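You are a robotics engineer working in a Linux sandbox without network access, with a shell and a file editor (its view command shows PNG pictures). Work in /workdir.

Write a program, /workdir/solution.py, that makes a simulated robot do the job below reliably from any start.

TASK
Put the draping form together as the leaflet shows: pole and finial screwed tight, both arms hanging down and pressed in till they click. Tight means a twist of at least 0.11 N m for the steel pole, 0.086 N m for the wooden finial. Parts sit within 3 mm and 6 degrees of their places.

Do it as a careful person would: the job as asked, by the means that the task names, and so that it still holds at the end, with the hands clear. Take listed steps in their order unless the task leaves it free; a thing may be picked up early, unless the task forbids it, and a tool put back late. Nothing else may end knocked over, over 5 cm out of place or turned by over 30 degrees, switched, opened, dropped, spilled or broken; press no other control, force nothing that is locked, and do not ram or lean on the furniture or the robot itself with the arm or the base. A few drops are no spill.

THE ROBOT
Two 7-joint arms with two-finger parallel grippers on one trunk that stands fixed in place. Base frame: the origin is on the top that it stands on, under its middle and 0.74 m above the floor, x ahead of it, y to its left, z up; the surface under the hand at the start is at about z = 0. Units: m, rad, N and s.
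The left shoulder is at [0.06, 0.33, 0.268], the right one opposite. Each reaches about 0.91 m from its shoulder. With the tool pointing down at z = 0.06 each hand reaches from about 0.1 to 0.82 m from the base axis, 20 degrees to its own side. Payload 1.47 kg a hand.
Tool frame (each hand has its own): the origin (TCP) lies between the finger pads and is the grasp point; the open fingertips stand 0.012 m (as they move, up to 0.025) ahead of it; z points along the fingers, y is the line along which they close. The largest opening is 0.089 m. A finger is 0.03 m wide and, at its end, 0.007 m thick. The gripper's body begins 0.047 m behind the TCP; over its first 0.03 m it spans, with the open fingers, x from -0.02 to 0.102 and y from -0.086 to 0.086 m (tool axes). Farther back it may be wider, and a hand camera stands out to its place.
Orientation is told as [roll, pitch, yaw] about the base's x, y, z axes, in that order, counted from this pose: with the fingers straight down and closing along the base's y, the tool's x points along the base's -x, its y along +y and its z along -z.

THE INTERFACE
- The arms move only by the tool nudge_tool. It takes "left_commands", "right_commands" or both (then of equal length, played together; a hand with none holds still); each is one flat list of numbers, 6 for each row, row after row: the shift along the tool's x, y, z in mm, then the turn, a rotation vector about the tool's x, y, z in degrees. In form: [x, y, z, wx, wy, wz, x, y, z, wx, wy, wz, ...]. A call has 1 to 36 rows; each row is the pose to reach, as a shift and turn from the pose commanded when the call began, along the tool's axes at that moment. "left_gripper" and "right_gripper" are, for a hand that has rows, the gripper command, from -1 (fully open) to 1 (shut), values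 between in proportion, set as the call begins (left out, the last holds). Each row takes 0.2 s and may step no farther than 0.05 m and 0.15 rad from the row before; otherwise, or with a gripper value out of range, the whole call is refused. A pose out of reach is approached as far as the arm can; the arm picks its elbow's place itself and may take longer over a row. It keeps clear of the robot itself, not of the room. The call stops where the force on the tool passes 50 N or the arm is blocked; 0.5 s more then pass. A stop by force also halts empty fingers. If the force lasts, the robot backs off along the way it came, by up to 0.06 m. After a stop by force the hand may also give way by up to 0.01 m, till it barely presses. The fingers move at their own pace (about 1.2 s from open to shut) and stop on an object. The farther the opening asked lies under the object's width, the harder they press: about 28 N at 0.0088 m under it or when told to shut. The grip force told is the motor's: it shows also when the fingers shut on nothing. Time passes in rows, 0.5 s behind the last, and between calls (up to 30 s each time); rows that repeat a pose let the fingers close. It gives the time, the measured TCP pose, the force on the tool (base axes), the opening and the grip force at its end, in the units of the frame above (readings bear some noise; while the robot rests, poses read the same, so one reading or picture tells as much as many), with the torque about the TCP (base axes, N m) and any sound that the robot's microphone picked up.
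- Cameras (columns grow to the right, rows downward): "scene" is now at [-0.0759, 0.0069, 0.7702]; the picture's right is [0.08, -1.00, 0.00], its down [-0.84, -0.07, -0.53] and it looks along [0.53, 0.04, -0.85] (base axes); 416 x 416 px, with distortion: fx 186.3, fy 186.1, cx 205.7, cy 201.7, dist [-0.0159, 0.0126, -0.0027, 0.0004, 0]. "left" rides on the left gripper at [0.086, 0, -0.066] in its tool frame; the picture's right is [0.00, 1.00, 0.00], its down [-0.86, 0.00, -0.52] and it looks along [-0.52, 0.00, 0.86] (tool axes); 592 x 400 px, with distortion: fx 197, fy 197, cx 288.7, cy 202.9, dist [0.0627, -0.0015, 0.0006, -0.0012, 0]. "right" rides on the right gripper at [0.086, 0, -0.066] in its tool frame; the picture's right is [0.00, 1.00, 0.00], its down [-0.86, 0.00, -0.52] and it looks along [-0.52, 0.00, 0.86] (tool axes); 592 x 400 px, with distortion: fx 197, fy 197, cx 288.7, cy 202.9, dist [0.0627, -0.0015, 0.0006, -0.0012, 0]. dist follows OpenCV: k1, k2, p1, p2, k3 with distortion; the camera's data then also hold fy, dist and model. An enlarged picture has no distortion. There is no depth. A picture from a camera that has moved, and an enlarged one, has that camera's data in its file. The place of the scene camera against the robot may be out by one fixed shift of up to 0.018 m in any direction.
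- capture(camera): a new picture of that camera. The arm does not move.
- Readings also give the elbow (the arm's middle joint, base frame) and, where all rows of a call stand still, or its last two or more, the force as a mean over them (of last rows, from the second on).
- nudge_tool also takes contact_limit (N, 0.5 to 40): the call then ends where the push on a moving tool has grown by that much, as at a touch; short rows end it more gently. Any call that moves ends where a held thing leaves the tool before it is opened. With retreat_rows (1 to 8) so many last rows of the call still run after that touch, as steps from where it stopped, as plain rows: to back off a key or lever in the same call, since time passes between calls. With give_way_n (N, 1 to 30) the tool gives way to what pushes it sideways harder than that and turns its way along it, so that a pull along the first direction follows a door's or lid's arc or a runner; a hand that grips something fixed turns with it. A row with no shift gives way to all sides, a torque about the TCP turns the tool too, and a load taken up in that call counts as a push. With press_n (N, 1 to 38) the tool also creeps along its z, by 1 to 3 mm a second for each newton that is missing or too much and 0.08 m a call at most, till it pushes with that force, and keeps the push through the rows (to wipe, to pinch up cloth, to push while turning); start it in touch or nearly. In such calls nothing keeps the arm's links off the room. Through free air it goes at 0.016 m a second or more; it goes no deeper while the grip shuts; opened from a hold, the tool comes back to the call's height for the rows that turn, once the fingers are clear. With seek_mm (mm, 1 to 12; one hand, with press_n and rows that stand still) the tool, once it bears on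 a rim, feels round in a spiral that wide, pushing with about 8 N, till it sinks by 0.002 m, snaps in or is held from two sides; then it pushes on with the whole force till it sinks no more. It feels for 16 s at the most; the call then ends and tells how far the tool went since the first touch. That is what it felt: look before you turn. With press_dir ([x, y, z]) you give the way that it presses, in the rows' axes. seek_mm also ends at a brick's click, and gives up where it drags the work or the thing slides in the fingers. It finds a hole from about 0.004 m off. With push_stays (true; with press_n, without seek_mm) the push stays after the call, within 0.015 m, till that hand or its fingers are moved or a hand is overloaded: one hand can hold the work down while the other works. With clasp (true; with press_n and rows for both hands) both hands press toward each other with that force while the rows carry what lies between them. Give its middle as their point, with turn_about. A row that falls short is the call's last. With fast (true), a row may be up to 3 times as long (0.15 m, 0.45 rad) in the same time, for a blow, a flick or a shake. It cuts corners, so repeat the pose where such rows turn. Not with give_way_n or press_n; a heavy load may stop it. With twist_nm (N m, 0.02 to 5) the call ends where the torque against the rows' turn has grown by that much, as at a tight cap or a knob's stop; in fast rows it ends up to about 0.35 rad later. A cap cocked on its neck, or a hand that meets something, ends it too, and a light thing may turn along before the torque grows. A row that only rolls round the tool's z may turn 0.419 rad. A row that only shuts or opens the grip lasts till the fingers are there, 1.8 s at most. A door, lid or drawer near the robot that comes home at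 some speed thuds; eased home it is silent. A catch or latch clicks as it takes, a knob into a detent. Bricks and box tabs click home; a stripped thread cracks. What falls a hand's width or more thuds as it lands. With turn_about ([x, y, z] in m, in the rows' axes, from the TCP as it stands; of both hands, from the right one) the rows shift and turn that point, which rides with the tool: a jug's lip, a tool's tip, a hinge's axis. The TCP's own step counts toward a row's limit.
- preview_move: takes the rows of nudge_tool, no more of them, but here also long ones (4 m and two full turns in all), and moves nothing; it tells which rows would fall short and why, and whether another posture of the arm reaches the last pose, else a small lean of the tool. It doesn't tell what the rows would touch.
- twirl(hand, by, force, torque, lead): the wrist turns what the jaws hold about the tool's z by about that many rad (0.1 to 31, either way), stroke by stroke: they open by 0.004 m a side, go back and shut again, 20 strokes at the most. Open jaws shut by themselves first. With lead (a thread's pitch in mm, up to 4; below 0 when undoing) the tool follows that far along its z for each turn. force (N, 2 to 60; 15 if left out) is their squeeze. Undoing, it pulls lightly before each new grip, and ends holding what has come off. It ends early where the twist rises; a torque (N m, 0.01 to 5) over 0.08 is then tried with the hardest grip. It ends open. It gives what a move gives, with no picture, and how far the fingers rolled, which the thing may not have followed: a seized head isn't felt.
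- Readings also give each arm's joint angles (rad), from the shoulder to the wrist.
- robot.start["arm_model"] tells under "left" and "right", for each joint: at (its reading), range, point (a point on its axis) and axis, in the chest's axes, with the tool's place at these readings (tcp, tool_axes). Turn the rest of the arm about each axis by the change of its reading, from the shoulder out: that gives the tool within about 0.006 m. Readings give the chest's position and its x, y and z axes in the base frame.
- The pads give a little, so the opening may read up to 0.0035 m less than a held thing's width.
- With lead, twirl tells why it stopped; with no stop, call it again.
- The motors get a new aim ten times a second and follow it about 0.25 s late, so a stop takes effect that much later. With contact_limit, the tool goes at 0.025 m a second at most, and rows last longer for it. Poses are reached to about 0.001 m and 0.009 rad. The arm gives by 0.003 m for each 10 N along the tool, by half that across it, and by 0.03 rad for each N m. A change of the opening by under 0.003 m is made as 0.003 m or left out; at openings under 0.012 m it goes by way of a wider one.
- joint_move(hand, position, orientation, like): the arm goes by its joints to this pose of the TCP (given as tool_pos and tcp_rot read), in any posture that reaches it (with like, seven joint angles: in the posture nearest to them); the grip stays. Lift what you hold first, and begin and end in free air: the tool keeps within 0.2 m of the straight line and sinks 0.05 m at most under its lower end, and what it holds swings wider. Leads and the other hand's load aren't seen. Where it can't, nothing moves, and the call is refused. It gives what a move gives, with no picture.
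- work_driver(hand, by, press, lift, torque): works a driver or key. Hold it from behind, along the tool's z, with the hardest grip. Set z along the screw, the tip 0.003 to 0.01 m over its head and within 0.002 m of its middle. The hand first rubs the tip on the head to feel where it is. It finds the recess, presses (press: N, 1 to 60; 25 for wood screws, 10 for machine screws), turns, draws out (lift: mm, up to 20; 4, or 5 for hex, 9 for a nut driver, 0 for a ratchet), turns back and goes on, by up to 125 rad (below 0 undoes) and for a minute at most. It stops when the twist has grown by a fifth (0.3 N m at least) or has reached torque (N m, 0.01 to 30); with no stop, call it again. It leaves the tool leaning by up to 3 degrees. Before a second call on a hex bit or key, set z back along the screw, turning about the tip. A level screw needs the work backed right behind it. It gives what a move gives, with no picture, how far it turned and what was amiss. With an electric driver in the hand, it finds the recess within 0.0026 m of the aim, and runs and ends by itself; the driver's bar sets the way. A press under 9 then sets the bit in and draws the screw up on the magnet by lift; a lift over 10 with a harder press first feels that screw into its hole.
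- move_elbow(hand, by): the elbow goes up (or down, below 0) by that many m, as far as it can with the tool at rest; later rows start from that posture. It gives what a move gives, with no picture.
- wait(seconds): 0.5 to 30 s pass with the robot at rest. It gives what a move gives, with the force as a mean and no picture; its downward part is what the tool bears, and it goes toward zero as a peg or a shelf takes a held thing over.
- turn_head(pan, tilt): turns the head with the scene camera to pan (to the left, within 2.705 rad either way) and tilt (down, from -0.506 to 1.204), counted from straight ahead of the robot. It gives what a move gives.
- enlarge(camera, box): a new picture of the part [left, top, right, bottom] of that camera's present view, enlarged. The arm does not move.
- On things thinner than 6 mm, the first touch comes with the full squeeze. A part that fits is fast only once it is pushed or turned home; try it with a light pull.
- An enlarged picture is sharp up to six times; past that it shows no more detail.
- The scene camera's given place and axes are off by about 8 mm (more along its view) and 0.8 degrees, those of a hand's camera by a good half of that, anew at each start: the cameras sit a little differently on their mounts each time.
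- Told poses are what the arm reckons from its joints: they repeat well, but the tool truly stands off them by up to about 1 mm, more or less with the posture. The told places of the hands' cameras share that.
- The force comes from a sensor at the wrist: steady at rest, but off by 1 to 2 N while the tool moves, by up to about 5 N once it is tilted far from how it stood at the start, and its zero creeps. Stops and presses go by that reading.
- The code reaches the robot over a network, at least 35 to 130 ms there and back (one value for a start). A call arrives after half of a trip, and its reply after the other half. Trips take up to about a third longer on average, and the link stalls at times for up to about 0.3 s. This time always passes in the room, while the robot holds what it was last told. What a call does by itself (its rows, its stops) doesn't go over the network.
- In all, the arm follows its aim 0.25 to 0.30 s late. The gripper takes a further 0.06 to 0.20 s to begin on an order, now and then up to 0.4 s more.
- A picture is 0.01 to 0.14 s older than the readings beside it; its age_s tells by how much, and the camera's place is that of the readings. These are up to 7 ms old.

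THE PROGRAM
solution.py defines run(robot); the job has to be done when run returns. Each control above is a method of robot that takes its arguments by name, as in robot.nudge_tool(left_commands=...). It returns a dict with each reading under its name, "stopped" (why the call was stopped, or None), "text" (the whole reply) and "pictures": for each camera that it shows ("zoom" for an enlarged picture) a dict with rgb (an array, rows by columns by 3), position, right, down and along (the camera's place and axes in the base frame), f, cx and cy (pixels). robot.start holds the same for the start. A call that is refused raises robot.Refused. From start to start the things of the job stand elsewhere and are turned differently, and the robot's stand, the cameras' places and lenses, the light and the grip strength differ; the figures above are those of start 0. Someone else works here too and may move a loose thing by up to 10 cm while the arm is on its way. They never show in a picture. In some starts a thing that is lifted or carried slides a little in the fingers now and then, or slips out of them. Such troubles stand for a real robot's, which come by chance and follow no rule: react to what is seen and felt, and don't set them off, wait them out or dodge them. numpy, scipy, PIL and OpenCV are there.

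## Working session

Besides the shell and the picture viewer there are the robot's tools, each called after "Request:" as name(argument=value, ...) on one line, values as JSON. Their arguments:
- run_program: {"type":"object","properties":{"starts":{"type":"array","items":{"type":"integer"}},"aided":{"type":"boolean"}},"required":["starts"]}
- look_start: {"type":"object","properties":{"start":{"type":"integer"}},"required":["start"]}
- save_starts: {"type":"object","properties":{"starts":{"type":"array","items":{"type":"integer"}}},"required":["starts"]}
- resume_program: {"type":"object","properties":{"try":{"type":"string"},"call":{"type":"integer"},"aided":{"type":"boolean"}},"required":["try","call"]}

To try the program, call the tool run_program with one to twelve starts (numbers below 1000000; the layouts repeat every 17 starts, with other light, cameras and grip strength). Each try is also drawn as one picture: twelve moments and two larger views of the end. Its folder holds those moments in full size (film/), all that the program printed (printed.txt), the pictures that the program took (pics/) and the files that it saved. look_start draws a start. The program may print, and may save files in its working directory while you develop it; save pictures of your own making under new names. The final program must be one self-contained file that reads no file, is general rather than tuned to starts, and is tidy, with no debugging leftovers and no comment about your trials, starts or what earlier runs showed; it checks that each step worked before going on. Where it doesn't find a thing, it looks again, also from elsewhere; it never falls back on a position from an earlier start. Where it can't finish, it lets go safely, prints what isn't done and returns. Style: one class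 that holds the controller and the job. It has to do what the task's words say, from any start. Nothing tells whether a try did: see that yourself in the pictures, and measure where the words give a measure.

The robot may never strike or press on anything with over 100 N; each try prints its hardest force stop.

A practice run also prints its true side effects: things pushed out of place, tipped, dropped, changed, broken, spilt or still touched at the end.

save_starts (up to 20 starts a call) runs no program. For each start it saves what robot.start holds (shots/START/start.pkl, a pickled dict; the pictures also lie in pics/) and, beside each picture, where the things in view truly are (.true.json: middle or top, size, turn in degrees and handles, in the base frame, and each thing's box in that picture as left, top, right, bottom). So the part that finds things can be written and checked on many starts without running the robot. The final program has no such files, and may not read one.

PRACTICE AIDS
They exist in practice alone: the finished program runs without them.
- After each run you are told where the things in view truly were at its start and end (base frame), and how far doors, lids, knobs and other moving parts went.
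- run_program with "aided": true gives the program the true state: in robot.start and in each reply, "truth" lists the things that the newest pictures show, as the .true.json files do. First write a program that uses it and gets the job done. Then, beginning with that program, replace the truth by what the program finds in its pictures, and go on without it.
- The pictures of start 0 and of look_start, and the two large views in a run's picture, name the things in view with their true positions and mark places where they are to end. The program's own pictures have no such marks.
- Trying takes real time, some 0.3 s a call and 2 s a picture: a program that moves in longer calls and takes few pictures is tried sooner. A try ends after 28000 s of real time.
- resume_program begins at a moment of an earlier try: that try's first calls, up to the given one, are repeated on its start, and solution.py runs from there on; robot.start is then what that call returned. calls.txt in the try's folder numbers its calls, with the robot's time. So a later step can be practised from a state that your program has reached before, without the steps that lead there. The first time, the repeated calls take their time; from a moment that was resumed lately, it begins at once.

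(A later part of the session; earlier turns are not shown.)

```bash
cd /workdir; cat src/20_robot.py
```

```text
    # ---- Talking to the robot ----

    def call(self, control, **arguments):
        reply = getattr(self.robot, control)(**arguments)
        self.now.update({key: value for key, value in reply.items() if key != 'pictures'})
        for hand, load in self.held.items():
            if load is not None and self.opening(hand) < 0.003:
                self.held[hand], self.aims[hand] = None, self.tool(hand)
                raise Setback(f'the {load[0]} slipped out of the fingers')
        return reply

    def tool(self, hand):
        rotation = np.eye(4)
        rotation[:3, :3] = Rotation.from_euler('xyz', self.now[hand + '_tcp_rot']).as_matrix()
        return shift(self.now[hand + '_tool_pos']) @ rotation @ FINGERS_DOWN

    def joints(self, hand):
        return np.array(self.now[hand + '_joint angles'], float)

    def opening(self, hand):
        return self.now[hand + '_grip_width']

    def force(self, hand):
        return np.array(self.now[hand + '_force'], float)

    def nudge(self, hand, rows, **options):
        """Plays rows, given as poses in the tool's present frame, and keeps track of where the arm is aimed."""
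        numbers = [np.r_[row[:3, 3] / MM, rotation_vector(row) / DEG] for row in rows]
        reply = self.call('nudge_tool', **{hand + '_commands': np.ravel(numbers).tolist()}, **options)
        self.aim_at(hand, self.aims[hand] @ rows[-1])
        if reply['stopped'] or 'press_n' in options:
            self.aims[hand][:3, 3] = self.tool(hand)[:3, 3]
        return reply

    def aim_at(self, hand, pose):
        error = inverse(pose) @ self.tool(hand)
        near = np.linalg.norm(error[:3, 3]) < 0.03 and np.linalg.norm(rotation_vector(error)) < 0.025
        self.aims[hand] = pose.copy() if near else self.tool(hand)
        if np.linalg.norm(error[:3, 3]) > 0.004:
            self.aims[hand][:3, 3] = self.tool(hand)[:3, 3]

    def glide(self, hand, goal, step=0.02, rest=0, **options):
        """Moves the tool straight to a pose; the reply tells whether something stopped it."""
        way = inverse(self.aims[hand]) @ goal
        count = int(np.ceil(max(np.linalg.norm(way[:3, 3]) / step, np.linalg.norm(rotation_vector(way)) / 0.1, 1)))
        rows = [blend(np.eye(4), way, min(index / count, 1)) for index in range(1, count + rest + 1)]
        while True:
            reply = self.nudge(hand, rows[:36], **options)
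            if len(rows) <= 36 or reply['stopped']:
                return reply
            rows = [inverse(rows[35]) @ row for row in rows[36:]]

    def slide(self, hand, offset, **options):
        """Shifts the tool by an offset in the base frame."""
        return self.glide(hand, shift(offset) @ self.aims[hand], **options)

    def slide_both(self, offsets):
        """Shifts both tools at once, each by a small offset in the base frame."""
        reply = self.call('nudge_tool', **{
            hand + '_commands': np.r_[offset @ self.aims[hand][:3, :3] / MM, 0, 0, 0].tolist() * 2
            for hand, offset in offsets.items()})
        for hand, offset in offsets.items():
            self.aims[hand] = shift(offset) @ self.aims[hand]
        return reply

    def rest(self, hand):
        return self.nudge(hand, [np.eye(4)] * 2)

    def steer(self, hand, point, target, slack=0.5 * MM):
        """Brings a point that rides with the tool onto a target, as nearly as the friction in the joints allows."""
        for share in (1, 0.8, 0.6):
            error = target - place(self.tool(hand), point)
            if np.linalg.norm(error) < slack:
                break
            self.slide(hand, share * error, step=0.01, rest=1)

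    def set_opening(self, hand, width):
        command = float(np.clip(1 - 2 * width / FULL_OPENING, -1, 1))
        return self.nudge(hand, [np.eye(4)], **{hand + '_gripper': command})

    # ---- Kinematics ----

    def read_arm(self, hand):
        """The arm's joints as twists about its stretched posture."""
        model = self.now['arm_model'][hand]
        chest = shift(self.now['chest position'])
        chest[:3, :3] = np.array(self.now['chest axes']).T
        tool = shift(model['tcp'])
        tool[:3, :3] = Rotation.from_matrix(np.array(model['tool_axes']).T).as_matrix()
        undo, points, axes, twists = chest, [], [], []
        for point, axis, angle in zip(model['point'], unit(model['axis']), model['at']):
            points.append(place(undo, point))
            axes.append(undo[:3, :3] @ axis)
            undo = undo @ shift(point) @ turn(-angle * axis) @ inverse(shift(point))
            twist = np.zeros((4, 4))
            twist[:3, :3] = np.cross(np.eye(3), axes[-1])
            twist[:3, 3] = np.cross(points[-1], axes[-1])
            twists.append(twist)
        mirror = np.array([1, 1 if hand == 'right' else -1, 1])
        limits = np.array(model['range'])
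        limits[1, 0] = max(limits[1, 0], -1.3)
        return SimpleNamespace(points=np.array(points), axes=np.array(axes), twists=np.array(twists),
                               tool=undo @ tool, limits=limits,
                               balls=points[0] + ARM_BALLS[:, 1:4] * mirror)

    def links(self, hand, postures):
        """For each posture, how each link has moved from the stretched one; the last entry is the tool's pose."""
        arm = self.arms[hand]
        poses = np.empty((len(postures), 9, 4, 4))
        poses[:, 0] = np.eye(4)
        for joint, twist in enumerate(arm.twists):
            angle = postures[:, joint, None, None]
            poses[:, joint + 1] = poses[:, joint] @ (
                np.eye(4) + np.sin(angle) * twist + (1 - np.cos(angle)) * (twist @ twist))
        poses[:, 8] = poses[:, 7] @ arm.tool
        return poses

    def solve(self, hand, goals, postures, rounds):
        """Moves each posture to its goal; gives the postures, which of them arrived and how freely they move."""
        arm = self.arms[hand]
        postures, busy = postures.copy(), np.arange(len(postures))
        freedom = np.zeros(len(postures))
        for _ in range(rounds):
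            poses = self.links(hand, postures[busy])
            tool = poses[:, 8]
            error = np.c_[goals[busy, :3, 3] - tool[:, :3, 3],
                          0.25 * rotation_vector(goals[busy, :3, :3] @ tool[:, :3, :3].transpose(0, 2, 1))]
            axes = np.einsum('njab,jb->nja', poses[:, :7, :3, :3], arm.axes)
            points = np.einsum('njab,jb->nja', poses[:, :7, :3, :3], arm.points) + poses[:, :7, :3, 3]
            jacobian = np.concatenate([np.cross(axes, tool[:, None, :3, 3] - points), 0.25 * axes], axis=2)
            square = jacobian.transpose(0, 2, 1) @ jacobian
            done = np.linalg.norm(error, axis=1) < 3e-4
            if done.any():
                freedom[busy[done]] = np.sqrt(np.maximum(np.linalg.eigvalsh(square[done])[:, 0], 1e-12))
            busy = busy[~done]
            if not len(busy):
                break
            step = (jacobian[~done] @ np.linalg.solve(square[~done] + 4e-4 * np.eye(6), error[~done, :, None]))[..., 0]
            step *= np.minimum(1, 0.5 / np.abs(step).max(axis=1, keepdims=True))
            postures[busy] = np.clip(postures[busy] + step, arm.limits[:, 0] + 0.2, arm.limits[:, 1] - 0.2)
        return postures, freedom > 0, freedom

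    def seeds(self, hand, goals, count):
        """Starting postures for each goal: the present one, and others with the elbow up and the wrist at random."""
        arm = self.arms[hand]
        wrist = goals[:, :3, 3] - 0.25 * goals[:, :3, 2] - arm.points[0]
        seeds = self.random.uniform((-.9, -.8, -.9, .8, -2.8, -1.2, -2.8), (.9, .8, .9, 2.6, 2.8, 2.6, 2.8),
                                    (len(goals), count, 7))
        seeds[:, :, 0] += np.arctan2(wrist[:, 1], wrist[:, 0])[:, None] * arm.axes[0, 2]
        seeds[:, 0] = self.joints(hand)
        return seeds

    # ---- Keeping clear ----

    def hand_balls(self, opening, load=None):
        """Balls round the gripper in the tool frame, and which of them are meant to touch the work."""
        half, tip = opening / 2, fingertip_reach(opening)
        body = [ball for side in (-1, 1) for ball in (
            (0, side * (half + .009), tip - .05, .015), (0, side * (half * .5 + .022), -.046, .016),
            (0, side * (half * .72 + .044), -.05 - half * .3, .012))]
        fingers = [(x, side * (half + y), tip - z, radius) for side in (-1, 1) for x in (-.008, .008)
                   for y, z, radius in ((.004, .007, .007), (.007, .019, .009), (.007, .033, .009))]
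        if load is not None:
            name, grip = load
            balls = np.array(self.kind(name).balls, float)
            fingers += np.c_[place(grip, balls[:, :3]), balls[:, 3]].tolist()
        balls = np.vstack([HAND_BALLS, body, fingers])
        return balls, np.arange(len(balls)) >= len(balls) - len(fingers)

    def arm_balls(self, hand, postures, hand_balls):
        """Centres and radii of all balls of an arm, and the link of each."""
        link = np.r_[ARM_BALLS[:, 0].astype(int), np.full(len(hand_balls), 8)]
        poses = self.links(hand, postures)[:, link]
        local = np.vstack([self.arms[hand].balls, hand_balls[:, :3]])
        centres = np.einsum('nsab,sb->nsa', poses[..., :3, :3], local) + poses[..., :3, 3]
        return centres, np.r_[ARM_BALLS[:, 4], hand_balls[:, 3]], link

    def standing_balls(self, hand, posture=None, balls=None):
        """Centres and radii of an arm's balls, with its load, as it stands now or in the given posture."""
        posture = self.joints(hand) if posture is None else posture
        balls = self.hand_balls(self.opening(hand), self.held[hand])[0] if balls is None else balls
        centres, radii, _ = self.arm_balls(hand, posture[None], balls)
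        return centres[0], radii

    def scenery(self, things=None):
        """All solids as arrays, with the name of the thing that each belongs to."""
        solids = [('room', solid) for solid in POST + self.walls] + [('table', box((-2, -2, -1), (2, 2, 0)))]
        if self.lost:
            height = max(self.kind(name).points[:, 2].max() for name in self.lost) + 0.016
            solids += [('unseen', box((.25, -.9, 0), (.9, .9, height))), ('unseen', box((.05, -.11, 0), (.9, .11, height)))]
        for name, pose in {**self.things, **(things or {})}.items():
            if pose is not None:
                solids += [(name, (pose @ local, half, rounding)) for local, half, rounding in self.kind(name).solids]
        return SimpleNamespace(names=np.array([name for name, _ in solids]),
                               inward=np.array([inverse(solid[0])[:3] for _, solid in solids], np.float32),
                               halves=np.array([solid[1] for _, solid in solids], np.float32),
                               roundings=np.array([solid[2] for _, solid in solids], np.float32))

    @staticmethod
    def distances(points, scenery):
        """The distance of each point from each solid, below zero inside."""
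        flat = np.asarray(points, np.float32).reshape(-1, 3)
        x, y, z = (np.abs(flat @ scenery.inward[:, axis, :3].T + scenery.inward[:, axis, 3]) - scenery.halves[:, axis]
                   for axis in range(3))
        side = np.sqrt(np.maximum(x, 0) ** 2 + np.maximum(y, 0) ** 2) + np.minimum(np.maximum(x, y), 0)
        side -= scenery.roundings
        outside = np.sqrt(np.maximum(side, 0) ** 2 + np.maximum(z, 0) ** 2)
        return (outside + np.minimum(np.maximum(side, z), 0)).reshape(*np.shape(points)[:-1], -1)

    def situation(self, hand, opening=None, load='as now', touching=(), things=None, other='as now'):
        """What a hand has to keep clear of. Its fingers and load may touch the things named in touching.

        Other gives the balls of the other arm; None stands for as much of it as cannot get out of the way."""
        load = self.held[hand] if isinstance(load, str) else load
        balls, working = self.hand_balls(self.opening(hand) if opening is None else opening, load)
        scenery = self.scenery(things)
        return SimpleNamespace(
            hand=hand, balls=balls, working=working, scenery=scenery, close=bool(touching),
            allowed=100 * np.outer(working, np.isin(scenery.names, touching)).astype(np.float32),
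            other=self.standing_balls(OTHER[hand]) if isinstance(other, str) else other or self.column(OTHER[hand]),
            meeting='hand' in touching, tall=any(name in TOP_HEAVY for name in (*touching[:1], *(load or ())[:1])))

    def column(self, hand):
        """The balls round the part of an arm that stays where it is."""
        return self.arms[hand].balls[:4], ARM_BALLS[:4, 4]

    def hand_room(self, situation, tools):
        """The room that the gripper alone has to spare at each of these poses."""
        balls = situation.balls
        centres = np.einsum('nab,sb->nsa', tools[:, :3, :3], balls[:, :3]) + tools[:, None, :3, 3]
        room = (self.distances(centres, situation.scenery) + situation.allowed).min(axis=2)
        gaps = self.gaps(centres, situation.other[0]) - situation.other[1]
        room = np.minimum(room, gaps.min(axis=2) + 100 * situation.working * situation.meeting - 0.004)
        return (room - balls[:, 3]).min(axis=1) - (0.002 if situation.close else 0.02)

    @staticmethod
    def gaps(first, second):
        square = (first ** 2).sum(-1)[..., None] + (second ** 2).sum(-1)[..., None, :]
        return np.sqrt(np.maximum(square - 2 * first @ np.swapaxes(second, -1, -2), 0))

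    def room(self, situation, postures):
        """The room that the whole arm has to spare in each posture, beyond its safety margins."""
        if len(postures) > 200:
            return np.concatenate([self.room(situation, postures[start:start + 200])
                                   for start in range(0, len(postures), 200)])
        centres, radii, link = self.arm_balls(situation.hand, postures, situation.balls)
        moving = np.flatnonzero((link >= 2) & (link < 8))
        room = self.distances(centres[:, moving], situation.scenery).min(axis=2) - 0.02
        gaps = self.gaps(centres[:, moving], situation.other[0]) - situation.other[1]
        room = np.minimum(room, gaps.min(axis=2) - 0.025)
        room = (room - radii[moving]).min(axis=1)
        inner = np.flatnonzero(link <= 5)
        apart = (link[:, None] - link[inner] >= 3) & ((link[:, None] > 5) | (link[inner] <= 1) | (link[:, None] == 5))
        margin = np.where((link[:, None] == 8) & (link[inner] == 5), 0.005, 0.02)
        own = self.gaps(centres, centres[:, inner]) - radii[:, None] - radii[inner] - margin
        tools = self.links(situation.hand, postures)[:, 8]
        return np.minimum.reduce([room, own[:, apart].min(axis=1), self.hand_room(situation, tools)])

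    # ---- Planning ----

    def rate(self, hand, tracks, situations, start=None, tries=14):
        """Finds the best posture for each track, a row of tool poses with one situation for each.

        Gives the postures at the first pose and their costs, which are infinite where no posture can follow."""
        tracks = np.array(tracks)
        best, costs = np.zeros((len(tracks), 7)), np.full(len(tracks), np.inf)
        rooms = np.min([self.hand_room(situation, tracks[:, index]) for index, situation in enumerate(situations)], 0)
        owner = np.flatnonzero(rooms > 0)
        if not len(owner):
            return best, costs
        start = self.joints(hand) if start is None else start
        postures = self.seeds(hand, tracks[owner, 0], tries)
        postures[:, 0] = start
        postures, owner = postures.reshape(-1, 7), np.repeat(owner, tries)
        first, worst = None, np.zeros(len(owner))
        limits = self.arms[hand].limits
        for index, situation in enumerate(situations):
            moved, fine, freedom = self.solve(hand, tracks[owner, index], postures, 15 if index else 40)
            if index:
                fine &= np.abs(moved - postures).max(axis=1) < 0.9
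            room = np.full(len(owner), -1.0)
            if fine.any():
                room[fine] = self.room(situation, moved[fine])
            slack = np.minimum(moved - limits[:, 0], limits[:, 1] - moved).min(axis=1)
            worst = np.maximum(worst, 2 * np.maximum(1 - room / 0.03, 0) ** 2 + 6 * np.maximum(0.6 - slack, 0)
                               + 60 * np.maximum(0.07 - freedom, 0) + np.maximum(np.abs(moved[:, 2]) - 1, 0)
                               + 1.5 * (moved[:, 5] < 0))
            keep = (room > 0) & (freedom > 0.02) & ~(situation.tall & (moved[:, 5] < 0.3))
            first = (moved if first is None else first)[keep]
            postures, owner, worst = moved[keep], owner[keep], worst[keep]
            if not len(owner):
                return best, costs
        total = worst + 0.15 * np.abs(first - start) @ (1.5, 1.5, 1.5, 1, 1, 1, 0.5)
        for index in np.argsort(-total):
            best[owner[index]], costs[owner[index]] = first[index], total[index]
        return best, costs

    def lean(self, hand, postures):
        """For each posture, the turn that would bring a load upright that must not swing in the fingers."""
        if self.held[hand] is None or self.held[hand][0] not in TOP_HEAVY or self.load_pose(hand)[2, 2] < 0.9:
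            return np.zeros((len(postures), 3))
        up = self.links(hand, postures)[:, 8, :3, :3] @ self.held[hand][1][:3, 2]
        return unit(np.cross(up, Z)) * np.arccos(np.clip(up[:, 2:], -1, 1))

    def levelled(self, hand, postures):
        """The nearest postures in which such a load hangs upright."""
        lean = self.lean(hand, postures)
        if not lean.any():
            return postures
        tools = self.links(hand, postures)[:, 8]
        tools[:, :3, :3] = Rotation.from_rotvec(lean).as_matrix() @ tools[:, :3, :3]
        return self.solve(hand, tools, postures, 6)[0]

    def find_path(self, situation, start, goal):
        """A free way through joint space, as a short list of postures; empty if there is none."""
        weights = np.array([0.7, 0.7, 0.55, 0.55, 0.35, 0.35, 0.15])
        ends = np.minimum(self.room(situation, np.array([start, goal])), 0) - 1e-4
        limits = self.arms[situation.hand].limits + (0.2, -0.2)

        def free_part(first, second):
            count = int(np.linalg.norm((second - first) * weights) / 0.015) + 2
            postures = self.levelled(situation.hand, first + np.linspace(0, 1, count)[1:, None] * (second - first))
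            least = sum(end * (np.linalg.norm((postures - posture) * weights, axis=1) < 0.12)
                        for end, posture in zip(ends, (start, goal)))
            blocked = np.flatnonzero((self.room(situation, postures) < least)
                                     | (np.abs(np.diff(postures, axis=0, prepend=[first])).max(axis=1) > 0.5)
                                     | (np.linalg.norm(self.lean(situation.hand, postures), axis=1) > 0.1))
            return postures[:max(blocked[0] - 1, 0)] if len(blocked) else postures, not len(blocked)

        def trace(tree, index):
            return [] if index < 0 else trace(tree, tree[index][1]) + [tree[index][0]]

        def grow(tree, target, longest):
            lengths = np.linalg.norm((np.array([node for node, _ in tree]) - target) * weights, axis=1)
            near = int(lengths.argmin())
            share = min(1, longest / max(lengths[near], 1e-9))
            postures, whole = free_part(tree[near][0], tree[near][0] + share * (target - tree[near][0]))
            if len(postures):
                tree.append((postures[-1], near))
            return len(postures) > 0, whole and share == 1

        if free_part(start, goal)[1]:
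            return [start, goal]
        trees = [(start, -1)], [(goal, -1)]
        for attempt in range(500):
            target = start + self.random.uniform() * (goal - start) + self.random.normal(0, 0.5 + attempt / 200, 7)
            tree, opposite = trees[attempt % 2], trees[1 - attempt % 2]
            if grow(tree, np.clip(target, *limits.T), 0.35)[0] and grow(opposite, tree[-1][0], 9)[1]:
                break
        else:
            return []
        path = trace(trees[0], len(trees[0]) - 1) + trace(trees[1], len(trees[1]) - 1)[::-1][1:]
        for _ in range(2):
            inner = [first + share * (second - first) for first, second in zip(path, path[1:]) for share in (0, 1 / 3, 2 / 3)]
            dense = [path[0], *self.levelled(situation.hand, np.array(inner[1:])), path[-1]]
            path, index = [dense[0]], 0
            while index < len(dense) - 1:
                index = next((far for far in range(len(dense) - 1, index + 1, -1)
                              if free_part(dense[index], dense[far])[1]), index + 1)
                path.append(dense[index])
            path.reverse()
        return path

    def legs(self, hand, first, second):
        """Splits a joint move until the tool stays near the straight line, and its load upright, in each piece."""
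        postures = first + np.linspace(0, 1, 13)[:, None] * (second - first)
        points = self.links(hand, postures)[:, 8, :3, 3]
        stray = np.linalg.norm(points - np.linspace(points[0], points[-1], 13), axis=1).max()
        sink = min(points[0, 2], points[-1, 2]) - points[:, 2].min()
        lean = np.linalg.norm(self.lean(hand, postures), axis=1)
        span = np.abs(second - first).max()
        if span < 0.15 or (stray < 0.1 and sink < 0.025 and span < 1.6 and lean.max() < max(lean[0], lean[-1]) + 0.05):
            return [second]
        middle = self.levelled(hand, postures[6:7])[0]
        return self.legs(hand, first, middle) + self.legs(hand, middle, second)

    def travel(self, hand, posture, goal=None):
        """Takes the arm round all obstacles to a posture; tells whether it got there."""
        for berth in (0.015, 0.04, 0, 0):
            situation = self.situation(hand)
            situation.scenery.roundings += berth
            path = self.find_path(situation, self.joints(hand), posture)
            stops = [stop for first, second in zip(path, path[1:]) for stop in self.legs(hand, first, second)]
            if stops and all(self.swing(hand, stop, goal if stop is stops[-1] else None) for stop in stops):
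                self.berths[hand] = self.aims[hand].copy()
                return True
        return False

    def swing(self, hand, posture, pose=None):
        """One joint move; tells whether the arm ended as planned."""
        pose = self.links(hand, posture[None])[0, 8] if pose is None else pose
        try:
            reply = self.call(
                'joint_move', hand=hand, position=pose[:3, 3].tolist(), like=posture.tolist(),
                orientation=Rotation.from_matrix((pose @ FINGERS_DOWN)[:3, :3]).as_euler('xyz').tolist())
        except self.robot.Refused as refusal:
            self.note('REFUSED', refusal, self.joints(hand), posture)
            return False
        self.aim_at(hand, pose)
        planned, reached = (self.standing_balls(hand, angles)[0] for angles in (posture, None))
        if reply['stopped'] or np.abs(planned - reached).max() > 0.03: self.note('STRAYED', reply['stopped'], posture, self.joints(hand))
        return not reply['stopped'] and np.abs(planned - reached).max() < 0.03

    def go_to_best(self, hand, tracks, situations, penalties=0):
        """Travels to the first pose of the cheapest track that can be reached and gives its index, or None."""
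        postures, costs = self.rate(hand, tracks, situations)
        costs = costs + penalties
        self.note('  best', hand, len(costs), np.isfinite(costs).sum(), costs.min(), postures[costs.argmin()])
        for index in np.argsort(costs)[:5]:
            if np.isfinite(costs[index]) and self.travel(hand, postures[index], tracks[index][0]):
                return index
        return None

    def track_balls(self, hand, tracks, situations, penalties=0):
        """The cost of following the cheapest of the tracks, and the balls of the arm all along it."""
        postures, costs = self.rate(hand, tracks, situations)
        best = np.argmin(costs + penalties)
        postures = self.solve(hand, np.array(tracks[best]), np.tile(postures[best], (len(situations), 1)), 30)[0]
        centres, radii, _ = self.arm_balls(hand, postures, situations[-1].balls)
        return (costs + penalties)[best], (centres.reshape(-1, 3), np.tile(radii, len(postures)))

    def approach(self, hand, tracks, situations, penalties=0):
        """Like go_to_best, after the other hand has made way."""
        for situation in situations:
            situation.other = self.column(OTHER[hand])
        cost, balls = self.track_balls(hand, tracks, situations, penalties)
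        if not np.isfinite(cost):
            return None
        self.park(OTHER[hand], balls)
        for situation in situations:
            situation.other = self.standing_balls(OTHER[hand])
        return self.go_to_best(hand, tracks, situations, penalties)
```

```bash
cd /workdir; cat src/30_vision.py
```

```text
    # ---- Pictures ----

    def view_of(self, camera, picture):
        """A picture without distortion, with the camera's pose and the state of both hands."""
        fx, fy = picture['f'], picture.get('fy', picture['f'])
        lens = np.array([[fx, 0, picture['cx']], [0, fy, picture['cy']], [0, 0, 1]])
        rgb = np.asarray(picture['rgb'])
        if picture.get('dist') is not None:
            rgb = cv2.undistort(rgb, lens, np.array(picture['dist'], float))
        return SimpleNamespace(
            camera=camera, rgb=rgb, lens=lens, told=frame(picture['position'], picture['along'], picture['down']),
            tools={hand: self.tool(hand) for hand in HANDS}, openings={hand: self.opening(hand) for hand in HANDS},
            balls=self.robot_balls(camera))

    def robot_balls(self, camera):
        """Centres and radii of the balls round as much of the robot as can block this camera's view."""
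        balls = [self.standing_balls(hand, balls=HAND_BALLS[:0 if hand == camera else None]) for hand in HANDS]
        balls.append((np.array([(0, 0, .04), (.03, 0, .09), (-.01, 0, .14)]), np.array([.058, .045, .04])))
        return [np.concatenate(field) for field in zip(*balls)]

    def capture(self, camera):
        self.lenses[camera] = self.call('capture', camera=camera)['pictures'][camera]
        return self.view_of(camera, self.lenses[camera])

    def eye(self, view):
        return view.told @ self.mounts[view.camera]

    @staticmethod
    def pixels(lens, points):
        """Where points given in the camera's frame appear."""
        return (points @ lens.T)[..., :2] / np.maximum(points[..., 2:], 1e-4)

    def zoom(self, camera, points, margin=0.008):
        """An enlarged picture that holds these points."""
        start = self.lenses[camera]
        told = (frame(start['position'], start['along'], start['down']) if camera == 'scene'
                else self.tool(camera) @ HAND_CAMERA)
        seen = place(inverse(told @ self.mounts[camera]), np.reshape(points, (-1, 3)))
        spots = start['f'] * seen[:, :2] / np.maximum(seen[:, 2:], 0.01) + (start['cx'], start['cy'])
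        size = np.array(np.shape(start['rgb'])[1::-1])
        span = np.ptp(spots, axis=0) + 2 * margin * start['f'] / max(seen[:, 2].mean(), 0.05)
        half = size * np.clip((span / size).max(), 1 / 6, 0.9) / 2
        middle = np.clip((spots.min(axis=0) + spots.max(axis=0)) / 2, half, size - half)
        corners = np.rint(np.r_[middle - half, middle + half]).astype(int).tolist()
        return self.view_of(camera, self.call('enlarge', camera=camera, box=corners)['pictures']['zoom'])

    def panorama(self, camera, points, scale):
        """A picture that holds these points, enlarged by the scale and pieced together from as many tiles as that takes."""
        whole = self.capture(camera)
        size = np.array(whole.rgb.shape[1::-1])
        spots = self.pixels(whole.lens, place(inverse(self.eye(whole)), points))
        low, high = np.clip([spots.min(axis=0), spots.max(axis=0)], 0, size).astype(int)
        lens = np.diag([scale, scale, 1.0]) @ (whole.lens - np.outer((*low, 0), Z))
        canvas = tuple(((high - low) * scale).astype(int).tolist())
        rgb = cv2.warpPerspective(whole.rgb, lens @ inverse(whole.lens), canvas)
        tile = (size / scale).astype(int)
        counts = np.ceil((high - low) / (tile - 3)).astype(int)
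        for left in np.linspace(low[0], high[0] - tile[0], counts[0]):
            for top in np.linspace(low[1], high[1] - tile[1], counts[1]):
                corner = np.clip((left, top), 0, size - tile).astype(int)
                piece = self.view_of(camera, self.call(
                    'enlarge', camera=camera, box=np.r_[corner, corner + tile].tolist())['pictures']['zoom'])
                warp = lens @ whole.told[:3, :3].T @ piece.told[:3, :3] @ inverse(piece.lens)
                cv2.warpPerspective(piece.rgb, warp, canvas, rgb, borderMode=cv2.BORDER_TRANSPARENT)
        whole.rgb, whole.lens = rgb, lens
        return whole

    # ---- Fitting shapes to pictures ----

    @staticmethod
    def hidden(points, triangles, slack=0.8 * MM):
        """Which points, given in the camera's frame, lie behind one of the triangles."""
        first, second, third = triangles.transpose(1, 0, 2)
        sides = np.stack([np.cross(first, second), np.cross(second, third), np.cross(third, first)])
        volume = (sides[0] * third).sum(axis=1)
        sides, volume = sides[:, volume < -1e-14], volume[volume < -1e-14]
        ranges = np.linalg.norm(points, axis=1, keepdims=True)
        shares = (points / ranges) @ sides.transpose(0, 2, 1)
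        return ((shares.max(axis=0) < 0) & (shares.sum(axis=0) * (ranges - slack) < volume)).any(axis=1)

    def behind_robot(self, view, points):
        """Which points, given in the camera's frame, lie behind the robot's arms."""
        centres = place(inverse(self.eye(view)), view.balls[0])
        ranges = np.linalg.norm(points, axis=1, keepdims=True)
        along = (points / ranges) @ centres.T
        return (((centres ** 2).sum(axis=1) - along ** 2 < view.balls[1] ** 2) & (along > 0) & (along < ranges)).any(axis=1)

    def outline(self, view, skin, pose, screens=(), spacing=5):
        """Points along the visible edges of a skin whose pose is given in the camera's frame.

        Gives the edge and the share along it for each point, and the edge's normal in the picture."""
        edges = skin.edges
        sight = place(inverse(pose), np.zeros(3)) - edges[:, :2].mean(axis=1)
        facing = np.einsum('eka,ea->ek', edges[:, 2:], unit(sight))
        ends = place(pose, edges[:, :2])
        chosen = np.flatnonzero(((facing[:, 0] * facing[:, 1] < 0) | (skin.sharp & (facing.min(axis=1) > 0.12)))
                                & (ends[:, :, 2].min(axis=1) > 0.02))
        spots = self.pixels(view.lens, ends[chosen])
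        lengths = np.minimum(np.linalg.norm(spots[:, 1] - spots[:, 0], axis=1), 2000)
        marks = np.arange(spacing / 2, lengths.sum(), spacing)
        index = np.searchsorted(np.cumsum(lengths), marks)
        edge, share = chosen[index], 1 - (np.cumsum(lengths)[index] - marks) / lengths[index]
        normals = unit(spots[index, 1] - spots[index, 0])[:, ::-1] * (1, -1)
        points = ends[edge, 0] + share[:, None] * (ends[edge, 1] - ends[edge, 0])
        at = self.pixels(view.lens, points)
        keep = np.flatnonzero(((at > 4) & (at < np.array(view.rgb.shape[1::-1]) - 5)).all(axis=1))
        keep = keep[~self.hidden(points[keep], np.concatenate([place(pose, skin.triangles), *screens]))
                    & ~self.behind_robot(view, points[keep])]
        return edge[keep], share[keep], normals[keep]

    @staticmethod
    def slopes(view, blur):
        """The picture's colour gradients at one scale."""
        cache = view.__dict__.setdefault('slopes', {})
        if blur not in cache:
            smooth = cv2.GaussianBlur(np.sqrt(view.rgb.astype(np.float32)), (0, 0), blur)
            cache[blur] = [cv2.Sobel(smooth, cv2.CV_32F, 1 - axis, axis, scale=blur / 8) for axis in range(2)]
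        return cache[blur]

    def contrast(self, view, spots, normals, blur):
        """How sharply the colour changes along the normals at these places (points by tries by 2)."""
        spots = spots.astype(np.float32)
        across, down = (cv2.remap(slope, spots[..., 0], spots[..., 1], cv2.INTER_LINEAR) for slope in self.slopes(view, blur))
        return np.linalg.norm(across * normals[:, None, :1] + down * normals[:, None, 1:], axis=2)

    def find_edges(self, view, spots, normals, reach):
        """For each place, the way along its normal to the best edge within reach, and that edge's weight."""
        steps = np.arange(-reach - 1, reach + 1.1, 0.5)
        strength = self.contrast(view, spots[:, None] + steps[:, None] * normals[:, None], normals,
                                 1.0 if reach < 8 else 1.6)
        left, middle, right = strength[:, :-2], strength[:, 1:-1], strength[:, 2:]
        merit = np.sqrt(middle) * ((middle >= left) & (middle > right)) * np.exp(-(steps[1:-1] / reach) ** 2)
        pick = np.arange(len(spots)), merit.argmax(axis=1)
        offset = 0.25 * (right - left)[pick] / np.maximum((2 * middle - left - right)[pick], 1e-6)
        weight = np.clip((middle[pick] - 0.05) / 0.15, 0, 1) * (merit[pick] > 0)
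        return steps[1:-1][pick[1]] + np.clip(offset, -0.25, 0.25), weight

    def screens(self, view, without=()):
        """Triangles, in the camera's frame, of both grippers and of all known things but those named."""
        inward = inverse(self.eye(view))
        triangles = [place(inward @ pose, self.kind(name).skin.triangles)
                     for name, pose in self.things.items() if pose is not None and name not in without]
        for hand in HANDS:
            half, tip = view.openings[hand] / 2 / MM, fingertip_reach(view.openings[hand]) / MM
            skins = [slab((-23, -52, -160), (23, 52, -46))] + [
                slab(low, high, turn(Z * angle)) for angle in (0, np.pi) for low, high in (
                    ((-16.5, half - 1, tip - 45), (16.5, half + 8.5, tip + 1.2)),
                    ((-16.5, half, tip - 45), (16.5, half + 16, tip - 8)),
                    ((-15, half * 0.4, -60), (15, half + 30, tip - 40)))]
            triangles.append(place(inward @ view.tools[hand], joined(*skins).triangles))
        return triangles

    def guess(self, name, pose, spread, hand=None, pivot=None):
        """A thing to be fitted. Its pose is in the base frame, or in the tool frame of the hand that holds it.

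        The spread tells how far it may be off: along the pivot's axes in mm, and about them in degrees."""
        kind = self.kind(name)
        return SimpleNamespace(names=[name], skin=kind.skin, pose=pose, hand=hand, score=0.0, count=0,
                               spread=np.array(spread) * np.repeat((MM, DEG), 3),
                               pivot=shift(place(pose, kind.middle)) if pivot is None else pivot)

    def joint_guess(self, things, spread):
        """Several things, given with their poses, to be fitted as one; the guess has the pose of the first."""
        name, pose = next(iter(things.items()))
        guess = self.guess(name, pose, spread)
        guess.names = list(things)
        guess.skin = joined(*[moved(self.kind(name).skin, inverse(pose) @ things[name]) for name in things])
        return guess

    def fit(self, views, guesses, reaches=(14, 8, 4, 2.5), camera=None):
        """Moves the guesses, and the named camera on its mount, until their outlines lie on the pictures' edges.

        Each guess gets its new pose and, as its score, the share of its outline that has an edge under it."""
        spread = np.concatenate([guess.spread for guess in guesses]
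                                + [np.repeat((5 * MM, 0.6 * DEG), 3) * (camera is not None)])
        free = np.flatnonzero(spread > 0)
        state = np.zeros(len(free))
        screens = [self.screens(view, [name for guess in guesses for name in guess.names]) for view in views]

        def unpack(state):
            full = np.zeros(len(spread))
            full[free] = state * spread[free]
            moves = [shift(move[:3]) @ turn(move[3:]) for move in full.reshape(-1, 6)]
            poses = [guess.pivot @ move @ inverse(guess.pivot) @ guess.pose for guess, move in zip(guesses, moves)]
            inward = [inverse(self.eye(view) @ moves[-1] if view.camera == camera else self.eye(view)) for view in views]
            return poses, moves[-1], [[eye @ (view.tools[guess.hand] @ pose if guess.hand else pose)
                                       for guess, pose in zip(guesses, poses)] for view, eye in zip(views, inward)]

        def misses(state):
            seen = unpack(state)[2]
            return np.concatenate([(self.pixels(views[v].lens, place(seen[v][g], points)) * normals).sum(axis=1) - goal
                                   for v, g, points, normals, goal in marks])

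        for reach in reaches:
            marks, weights = [], []
            for v, (view, poses) in enumerate(zip(views, unpack(state)[2])):
                bodies = [place(pose, guess.skin.triangles) for guess, pose in zip(guesses, poses)]
                for g, guess in enumerate(guesses):
                    edge, share, normals = self.outline(view, guess.skin, poses[g], bodies[:g] + bodies[g + 1:] + screens[v])
                    if len(edge):
                        ends = guess.skin.edges[edge]
                        points = ends[:, 0] + share[:, None] * (ends[:, 1] - ends[:, 0])
                        spots = self.pixels(view.lens, place(poses[g], points))
                        offset, weight = self.find_edges(view, spots, normals, reach)
                        marks.append((v, g, points, normals, (spots * normals).sum(axis=1) + offset))
                        weights.append(weight)
            if not marks:
                return
            weights = np.concatenate(weights)
            for _ in range(4):
                miss = misses(state)
                jacobian = np.array([misses(state + 1e-3 * step) - miss for step in np.eye(len(free))]).T / 1e-3
                trust = 0.2 * weights / (1 + (miss / (0.3 * reach)) ** 2) ** 2
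                state -= np.linalg.solve(jacobian.T @ (trust[:, None] * jacobian) + np.eye(len(free)),
                                         jacobian.T @ (trust * miss) + state)
        owner = np.concatenate([np.full(len(points), g) for _, g, points, _, _ in marks])
        hits = weights * (np.abs(misses(state)) < 1.5)
        poses, mount, _ = unpack(state)
        for g, guess in enumerate(guesses):
            guess.pose, guess.count = poses[g], int((owner == g).sum())
            guess.score = hits[owner == g].sum() / max(guess.count, 1)
        if camera is not None:
            self.mounts[camera] = self.mounts[camera] @ mount

    def best_fit(self, views, guesses, reaches=(20, 14, 8, 4, 2.5)):
        """Fits rival guesses one by one and gives the best."""
        for guess in guesses:
            self.fit(views, [guess], reaches)
        return max(guesses, key=lambda guess: guess.score)

    # ---- Looking ----

    @staticmethod
    def lookouts(target, distances, elevations, azimuths, rolls=(0, np.pi)):
        """Tool poses from which the hand's camera faces the target."""
        poses = []
        for distance in distances:
            for elevation in elevations:
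                for azimuth in azimuths:
                    along = heading(azimuth) * np.cos(elevation) - Z * np.sin(elevation)
                    camera = frame(target - distance * along, along, heading(azimuth) * np.sin(elevation) + Z * np.cos(elevation))
                    poses += [camera @ turn(Z * roll) @ inverse(HAND_CAMERA) for roll in rolls]
        return np.array(poses)

    def in_sight(self, hand, tools, target, radius, ignoring=()):
        """From which tool poses nothing stands between the hand's camera and a ball round the target."""
        eyes = (tools @ HAND_CAMERA)[:, :3, 3]
        shares = np.linspace(0.05, 0.97, 20)
        points = eyes[:, None] + shares[:, None] * (target - eyes)[:, None]
        scenery = self.scenery()
        clear = self.distances(points, scenery)[:, :, ~np.isin(scenery.names, ('table', 'unseen', *ignoring))].min(axis=2)
        balls = self.hand_balls(self.opening(OTHER[hand]))[0]
        centres, radii, _ = self.arm_balls(OTHER[hand], self.joints(OTHER[hand])[None], balls)
        clear = np.minimum(clear, (self.gaps(points, centres[0]) - radii).min(axis=2))
        return (clear > radius * shares).all(axis=1)

    def look_at(self, hand, target, radius, lookouts, ignoring=(), penalties=0):
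        """Takes the hand's camera to the best of the lookouts and gives its picture of the target, or None."""
        penalties = penalties + np.where(self.in_sight(hand, lookouts, target, min(radius / 2, 0.03), ignoring), 0, np.inf)
        lookouts, penalties = lookouts[np.isfinite(penalties)], penalties[np.isfinite(penalties)]
        if not len(lookouts) or self.go_to_best(hand, lookouts[:, None], [self.situation(hand)], penalties) is None:
            return None
        self.rest(hand)
        return self.zoom(hand, target, radius)

    def look_from_near(self, target, size, margin, ignoring, across=None, elevations=(45, 60, 75)):
        """A free hand's picture of a target, or None; with across, from about a quarter turn round from that view."""
        lookouts = self.lookouts(target, (size + 0.17, size + 0.25, size + 0.36), np.array(elevations) * DEG, AROUND)
        eyes = lookouts @ HAND_CAMERA
        penalties = 8 * np.linalg.norm(eyes[:, :3, 3] - target, axis=1)
        if across is not None:
            penalties += 8 * (eyes[:, :3, 2] @ across.told[:3, 2]) ** 2
        for hand in sorted(HANDS, key=lambda hand: np.linalg.norm(self.arms[hand].points[0] - target)):
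            if self.held[hand] is None:
                self.park(OTHER[hand])
                view = self.look_at(hand, target, size + margin, lookouts, ignoring, penalties)
                if view is not None:
                    return view
        return None

    def calibrate(self, hand):
        """Finds how the hand's camera really sits on its mount, from pictures of the foot all round."""
        self.park(OTHER[hand])
        target, views = place(self.things['foot'], (0, 0, .02)), []
        for distance, elevation, azimuth in ((.24, 65, 0), (.24, 65, 90), (.24, 65, 180), (.24, 65, 270),
                                             (.19, 30, 300), (.19, 30, 60), (.15, 50, 180)):
            lookouts = self.lookouts(target, [distance], [elevation * DEG, (elevation + 12) * DEG],
                                     (azimuth + np.arange(-40, 41, 10)) * DEG, rolls=[0])
            views.append(self.look_at(hand, target, .08, lookouts, ['foot']))
        views = [view for view in views if view is not None]
        self.mounts[hand] = np.eye(4)
        foot = self.guess('foot', self.things['foot'], (8, 8, .2, 0, 0, 0))
        self.fit(views, [foot], (40, 30, 20, 14, 8, 4, 2.5), camera=hand)
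        self.note('calibrated', hand, len(views), foot.score, foot.pose[:3, 3], self.mounts[hand][:3, 3] / MM, rotation_vector(self.mounts[hand]) / DEG)
        if foot.score < 0.6 or len(views) < 3:
            self.mounts[hand] = np.eye(4)
            raise Setback(f'the {hand} camera could not be checked against the foot')
        self.things['foot'] = foot.pose
```

```bash
cd /workdir; cat src/35_finding.py
```

```text
    # ---- Finding things ----

    @staticmethod
    def likeness(view, colour):
        """How near each pixel comes to a colour, from 0 to 1. The bluest part of the picture is taken for the table."""
        if not hasattr(view, 'tints'):
            red, green, blue = np.log(cv2.GaussianBlur(view.rgb.astype(np.float32), (0, 0), 0.8) + 4).transpose(2, 0, 1)
            tints = np.dstack([red - green, blue - green, green])
            view.tints = tints - np.median(tints[blue - red >= np.percentile(blue - red, 75)], axis=0)
        middle, spread = np.array(COLOURS[colour], np.float32)
        return 1 / (1 + ((((view.tints - middle) / spread) ** 2).sum(axis=2) / 5) ** 3)

    def sample(self, view, image, points, outside=0.0):
        """The values of an image of this view where these points of the room appear."""
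        spots = self.pixels(view.lens, place(inverse(self.eye(view)), points)).clip(-9, 9999)
        return ndimage.map_coordinates(image, np.moveaxis(spots, -1, 0)[::-1], order=0, cval=outside)

    def covered(self, view, names=()):
        """The part of a picture that the robot or one of the named things takes up."""
        mask, inward = np.zeros(view.rgb.shape[:2], np.uint8), inverse(self.eye(view))
        ball = unit(np.random.default_rng(0).normal(size=(150, 3)))
        clouds = [centre + radius * ball for centre, radius in zip(*view.balls)]
        for cloud in clouds + [place(self.things[name], self.kind(name).points) for name in names]:
            cloud = place(inward, cloud)
            if cloud[:, 2].min() > 0.02:
                cv2.fillConvexPoly(mask, cv2.convexHull(self.pixels(view.lens, cloud).astype(np.int32)), 1)
        return mask > 0

    def find_table(self, view):
        """Finds the table's top. The room's walls run along its far edge and its right one."""
        votes = np.where(self.covered(view), 0, self.likeness(view, 'table') - 0.4).astype(np.float32)
        steps = np.arange(-1.3, 1.3, 0.01)
        grid = np.dstack([*np.meshgrid(steps, steps), np.zeros((len(steps),) * 2)])
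        best = -np.inf
        for angle in np.arange(-140, -39, 1.5) * DEG:
            sums = cv2.boxFilter(self.sample(view, votes, place(turn(Z * angle), grid)), -1,
                                 tuple(np.rint(TABLE_SIZE / 0.01).astype(int).tolist()), borderType=cv2.BORDER_CONSTANT)
            if sums.max() > best:
                best, self.table = sums.max(), turn(Z * angle) @ shift(grid.reshape(-1, 3)[sums.argmax()])
        right, far = TABLE_SIZE / 2
        self.walls = [box((-2, far, 0), (2, 2, 2), self.table), box((right + 0.05, -2, 0), (2, 2, 2), self.table)]

    def on_table(self, spots, margin=0.0):
        return (np.abs(place(inverse(self.table), spots)[..., :2]) < TABLE_SIZE / 2 - margin).all(axis=-1)

    def attitudes(self, name):
        """All the ways in which a thing can rest on the table with its middle over the origin."""
        kind, poses = self.kind(name), []
        for rest in kind.rests:
            span = kind.period if abs(rest[2, 2]) > 0.999 else 2 * np.pi
            reach = np.linalg.norm(place(rest, kind.points - kind.middle)[:, :2], axis=1).max()
            count = int(span * reach / (2.5 * kind.grain)) + 1
            poses += [self.resting(name, turn(Z * span * index / count) @ rest, np.zeros(3)) for index in range(count)]
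        return poses

    def colour_map(self, view, name, scale):
        """Where a picture looks like a thing; what is known to be something else is left undecided.

        Bare steel has little colour of its own, so it has to stand out from what is round it as well."""
        colour = self.kind(name).colour
        likeness = self.likeness(view, colour)
        if colour == 'steel':
            around = cv2.medianBlur(view.rgb, 2 * int(np.clip(0.02 * scale, 2, 60)) + 1)
            step = np.log(cv2.GaussianBlur(view.rgb.astype(np.float32), (0, 0), 0.8) + 4) - np.log(around + np.float32(4))
            likeness *= 1 - np.exp(-((step[..., 0] - step[..., 2]) / 0.13) ** 2 - (step[..., 1] / 0.22) ** 2)
        others = [other for other, pose in self.things.items() if pose is not None and other != name
                  and self.kind(other).colour in (colour, 'paper') and self.kind(other).colour != 'steel']
        return np.where(self.covered(view, others), 0.2, likeness).astype(np.float32)

    def placements(self, view, name, colours, spots, blur):
        """Poses at these spots of the table in which a thing matches the colours and the edges, the best first."""
        kind, inward, found = self.kind(name), inverse(self.eye(view)), []
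        soft = cv2.GaussianBlur(cv2.dilate(colours, np.ones((int(blur) + 1,) * 2)), (0, 0), blur / 2)
        wide = cv2.dilate(soft, np.ones((int(blur * (1 + 2 * kind.radius / kind.grain)),) * 2))
        spots = spots[self.sample(view, wide, spots + kind.middle[2] * Z * (len(kind.rests) == 1)) > 0.4]
        for attitude in self.attitudes(name):
            left = spots
            for number, least in ((3, 0.15), (12, 0.25), (48, 0.3)):
                shade = self.sample(view, soft, left[:, None] + place(attitude, kind.samples[:number]), 0.2).mean(axis=1)
                left, shade = left[shade > least], shade[shade > least]
            for _ in range(3):
                if not len(left):
                    break
                best = left[shade.argmax()]
                near = np.linalg.norm(left - best, axis=1) < 0.08
                tried = np.flatnonzero(near)[np.argsort(-shade[near])[:200]]
                edge, share, normals = self.outline(view, kind.skin, inward @ shift(best) @ attitude, spacing=3 * blur)
                if len(edge) > 8:
                    ends = place(attitude, kind.skin.edges[edge, :2])
                    points = place(inward, (ends[:, 0] + share[:, None] * (ends[:, 1] - ends[:, 0]))[:, None] + left[tried])
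                    contrast = self.contrast(view, self.pixels(view.lens, points), normals, blur)
                    merit = shade[tried] * np.minimum(contrast / 0.4, 1).mean(axis=0)
                    found.append((merit.max(), shift(left[tried[merit.argmax()]]) @ attitude))
                left, shade = left[~near], shade[~near]
        return [pose for _, pose in sorted(found, key=lambda item: -item[0])]

    def search(self, view, name, middle=(0.3, 0, 0), reach=0.75):
        """Guesses at where a thing lies within reach of a point of the table, the best first."""
        kind = self.kind(name)
        scale = view.lens[0, 0] / np.linalg.norm(self.eye(view)[:3, 3] - middle)
        blur = float(np.clip(np.rint(0.6 * kind.grain * scale), 1, 12))
        colours = self.colour_map(view, name, scale)
        steps = np.arange(-reach, reach, kind.grain)
        spots = np.stack(np.meshgrid(steps + middle[0], steps + middle[1], [0]), -1).reshape(-1, 3)
        guesses = []
        for pose in self.perches(view, name) or self.placements(view, name, colours, spots[self.on_table(spots)], blur):
            rivals = [guess for guess in guesses
                      if np.linalg.norm(place(guess.pose, kind.middle) - place(pose, kind.middle)) < 0.6 * kind.radius]
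            if len(guesses) < 12 and len(rivals) < 4 and all(
                    np.linalg.norm(rotation_vector(inverse(rival.pose) @ pose)) > 0.5 for rival in rivals):
                guesses.append(self.loose_guess(name, pose))
        for guess in guesses:
            self.fit([view], [guess], [max(step * blur, 2.5) for step in (4, 2.5, 1.5, 0.8, 0)])
            guess.merit = guess.score * self.distinctness(view, guess, colours, blur) * self.likelihood(guess)
        return sorted(guesses, key=lambda guess: -guess.merit)

    def distinctness(self, view, guess, colours, blur):
        """How much more a picture has a thing's colour within the guess's outline than just outside it."""
        kind, inward = self.kind(guess.names[0]), inverse(self.eye(view)) @ guess.pose
        mask = np.zeros(colours.shape, np.uint8)
        corners = self.pixels(view.lens, place(inward, kind.points)).clip(-9999, 9999)
        cv2.fillConvexPoly(mask, cv2.convexHull(corners.astype(np.int32)), 1)
        rim = cv2.dilate(mask, np.ones((int(8 * blur) + 1,) * 2)) > cv2.dilate(mask, np.ones((int(2 * blur) + 1,) * 2))
        inside = self.sample(view, cv2.dilate(colours, np.ones((3, 3))), place(guess.pose, kind.samples), 0.2).mean()
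        return np.sqrt(max(inside - colours[rim].sum() / max(rim.sum(), 1), 0))

    def likelihood(self, guess):
        """Less than one for a part that lies otherwise than such parts are laid out."""
        return 1 if guess.names[0].split()[0] in ('arm', 'finial') or guess.pose[2, 2] > 0.99 else 0.8

    def perches(self, view, name):
        """The pose of the pole on a peg of its block, as a list that is empty unless the picture shows it there."""
        if name != 'pole' or self.things.get('block') is None:
            return []
        pole = self.best_fit([view], [self.loose_guess(name, self.things['block'] @ shift(along, 0, .016))
                                      for along in (-.03, .03)], (14, 8, 4, 2.5))
        return [pole.pose] * int(pole.score > 0.5 and pole.count > 15)

    def loose_guess(self, name, pose):
        """A guess for a thing that rests on the table."""
        kind = self.kind(name)
        if name.startswith('arm'):
            return self.guess(name, pose, (5, 5, .3, 12, 0, 4), pivot=shift(place(pose @ LIMB, (0, 0, -.075))) @ turn(Z * bearing((pose @ LIMB)[:3, 2])))
        upright = abs(pose[2, 2]) > 0.99
        return self.guess(name, pose, (kind.grain / MM * 2,) * 2 + ((.3, 0, 0, 5 * (kind.period > 0)) if upright else (.5, 3, 3, 8)))

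    def overview(self, vantage, scale=3):
        """A picture of the table from the head, or of a part of it from a hand held high; None if there is none."""
        if vantage not in self.overviews:
            camera, spot = vantage
            for hand in HANDS:
                if hand != camera:
                    self.park(hand)
            if spot is None:
                view = self.panorama(camera, [(x, y, z) for x in (0, .75) for y in (-.6, .6) for z in (0, .27)], scale)
            else:
                view = None if self.held[camera] else self.look_at(
                    camera, np.array(spot), .25, self.lookouts(np.array(spot), (.48, .54), np.array([62, 74, 86]) * DEG, AROUND), THINGS)
            self.overviews[vantage] = view
        return self.overviews[vantage]

    def locate(self, names):
        """Looks for things all over the table: from the head, and from the hands for as long as one is in doubt."""
        merits = dict.fromkeys(names, 0.35)
        self.things.update(dict.fromkeys(names))
        self.lost |= set(names)
        for vantage in VANTAGES:
            doubtful = [name for name in names if merits[name] < 0.6]
            view = self.overview(vantage) if doubtful else None
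            for name in doubtful if view is not None else ():
                for guess in self.search(view, name)[:1]:
                    self.note('  located', vantage[0], name, guess.merit, guess.pose[:3, 3])
                    if guess.merit > merits[name]:
                        merits[name], self.things[name] = guess.merit, guess.pose
        self.lost -= set(names)

    def confirmed(self, view, name):
        """A thing's pose as fitted anew to a picture, and whether the picture agrees with it; None if it can't tell."""
        guess = self.loose_guess(name, self.things[name])
        self.fit([view], [guess], (14, 8, 4, 2.5))
        return guess.pose, None if guess.count < 12 or 0.3 < guess.score < 0.55 else guess.score > 0.3

    def loose(self):
        return [name for name in THINGS if self.things.get(name) is not None and name not in self.form]

    def align_head(self):
        """Finds how the head's camera really sits, from the foot as a hand's camera has measured it."""
        view = self.overview(VANTAGES[0])
        for seen in self.search(view, 'foot', self.things['foot'][:3, 3], 0.07)[:1]:
            self.mounts['scene'] = inverse(view.told) @ shift((self.things['foot'] - seen.pose)[:3, 3]) @ self.eye(view)
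            self.fit([view], [self.guess('foot', self.things['foot'], np.zeros(6))], camera='scene')

    def survey(self):
        """Finds the table and all that is on it, and checks the cameras against each other."""
        self.find_table(self.capture('scene'))
        self.lost, self.overviews = set(THINGS), {}
        for hand in HANDS:
            self.slide(hand, Z * max(0.45 - self.tool(hand)[2, 3], 0), step=0.04)
        self.call('turn_head', pan=0, tilt=1.0)
        self.lenses['scene'] = self.call('capture', camera='scene')['pictures']['scene']
        self.locate(['foot'])
        if self.things['foot'] is None:
            raise Setback('the foot was not found')
        middle = self.things['foot'][:3, 3]
        view = self.look_from_near(middle, 0.16, 0, ['foot'])
        for guess in self.search(view, 'foot', middle, 0.07)[:1] if view is not None else ():
            self.things['foot'] = guess.pose
            self.align_head()
        self.locate(THINGS[1:])
        self.mark('located')
        if any(self.things[name] is None for name in ('leaflet', 'torso', 'pole', 'cage')):
            raise Setback('not all of the tall things were found')
        for hand in HANDS:
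            self.calibrate(hand)
        self.align_head()

    def refresh(self):
        """Checks in a new picture from the head that all is where it was, and looks for what is not."""
        self.overviews = {}
        view = self.overview(VANTAGES[0], scale=2)
        self.overviews = {}
        form = self.form_guess((6, 6, .5, 0, 0, 0))
        self.fit([view], [form])
        moved = [name for name in self.loose() if self.confirmed(view, name)[1] is False]
        self.note('refresh', form.score, form.count, (form.pose - self.things['foot'])[:3, 3] / MM, moved)
        if form.count > 30 and form.score < 0.3:
            self.find_form()
        self.locate(moved)

    def find_form(self):
        stack = {name: self.things.pop(name) for name in self.form}
        self.locate(['foot'])
        found = self.things['foot']
        self.things.update(stack)
        if found is None:
            raise Setback('the foot was not found')
        self.move_form(found)

    def inspect(self, name):
        """Measures from close by, and from two sides, where a loose thing is and how it lies."""
        kind = self.kind(name)
        if self.things[name] is None:
            self.overviews = {}
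            self.locate([name])
        if self.things[name] is None:
            raise Setback(f'the {name} was not found')
        middle = place(self.things[name], kind.middle)
        views, guesses = [self.look_from_near(middle, kind.radius, 0.09, [name, 'block'])], []
        if views[0] is not None:
            for other in self.loose():
                pose, agreed = self.confirmed(views[0], other)
                if agreed:
                    self.things[other] = pose
            guesses = [guess for guess in self.search(views[0], name, middle * (1, 1, 0), 0.12)[:5] if guess.merit > 0.2]
        if guesses:
            middle = place(guesses[0].pose, kind.middle)
            self.things[name] = guesses[0].pose
            views.append(self.look_from_near(middle, kind.radius, 0.02, [name, 'block'], views[0]))
            for guess in guesses:
                guess.spread[2] = 5 * MM if name in ('finial', 'pole') else guess.spread[2]
                self.fit([view for view in views if view is not None], [guess], (30, 20, 14, 8, 4, 2.5))
        best = max(guesses, key=lambda guess: guess.score * self.likelihood(guess), default=None)
        self.note('inspected', name, [round(guess.score, 2) for guess in guesses], best and best.pose[:3, 3], best and best.pose[:3, 2])
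        self.things[name] = best.pose if best is not None and best.score > 0.45 else None
        if self.things[name] is None:
            raise Setback(f'the {name} is not where it was')
```

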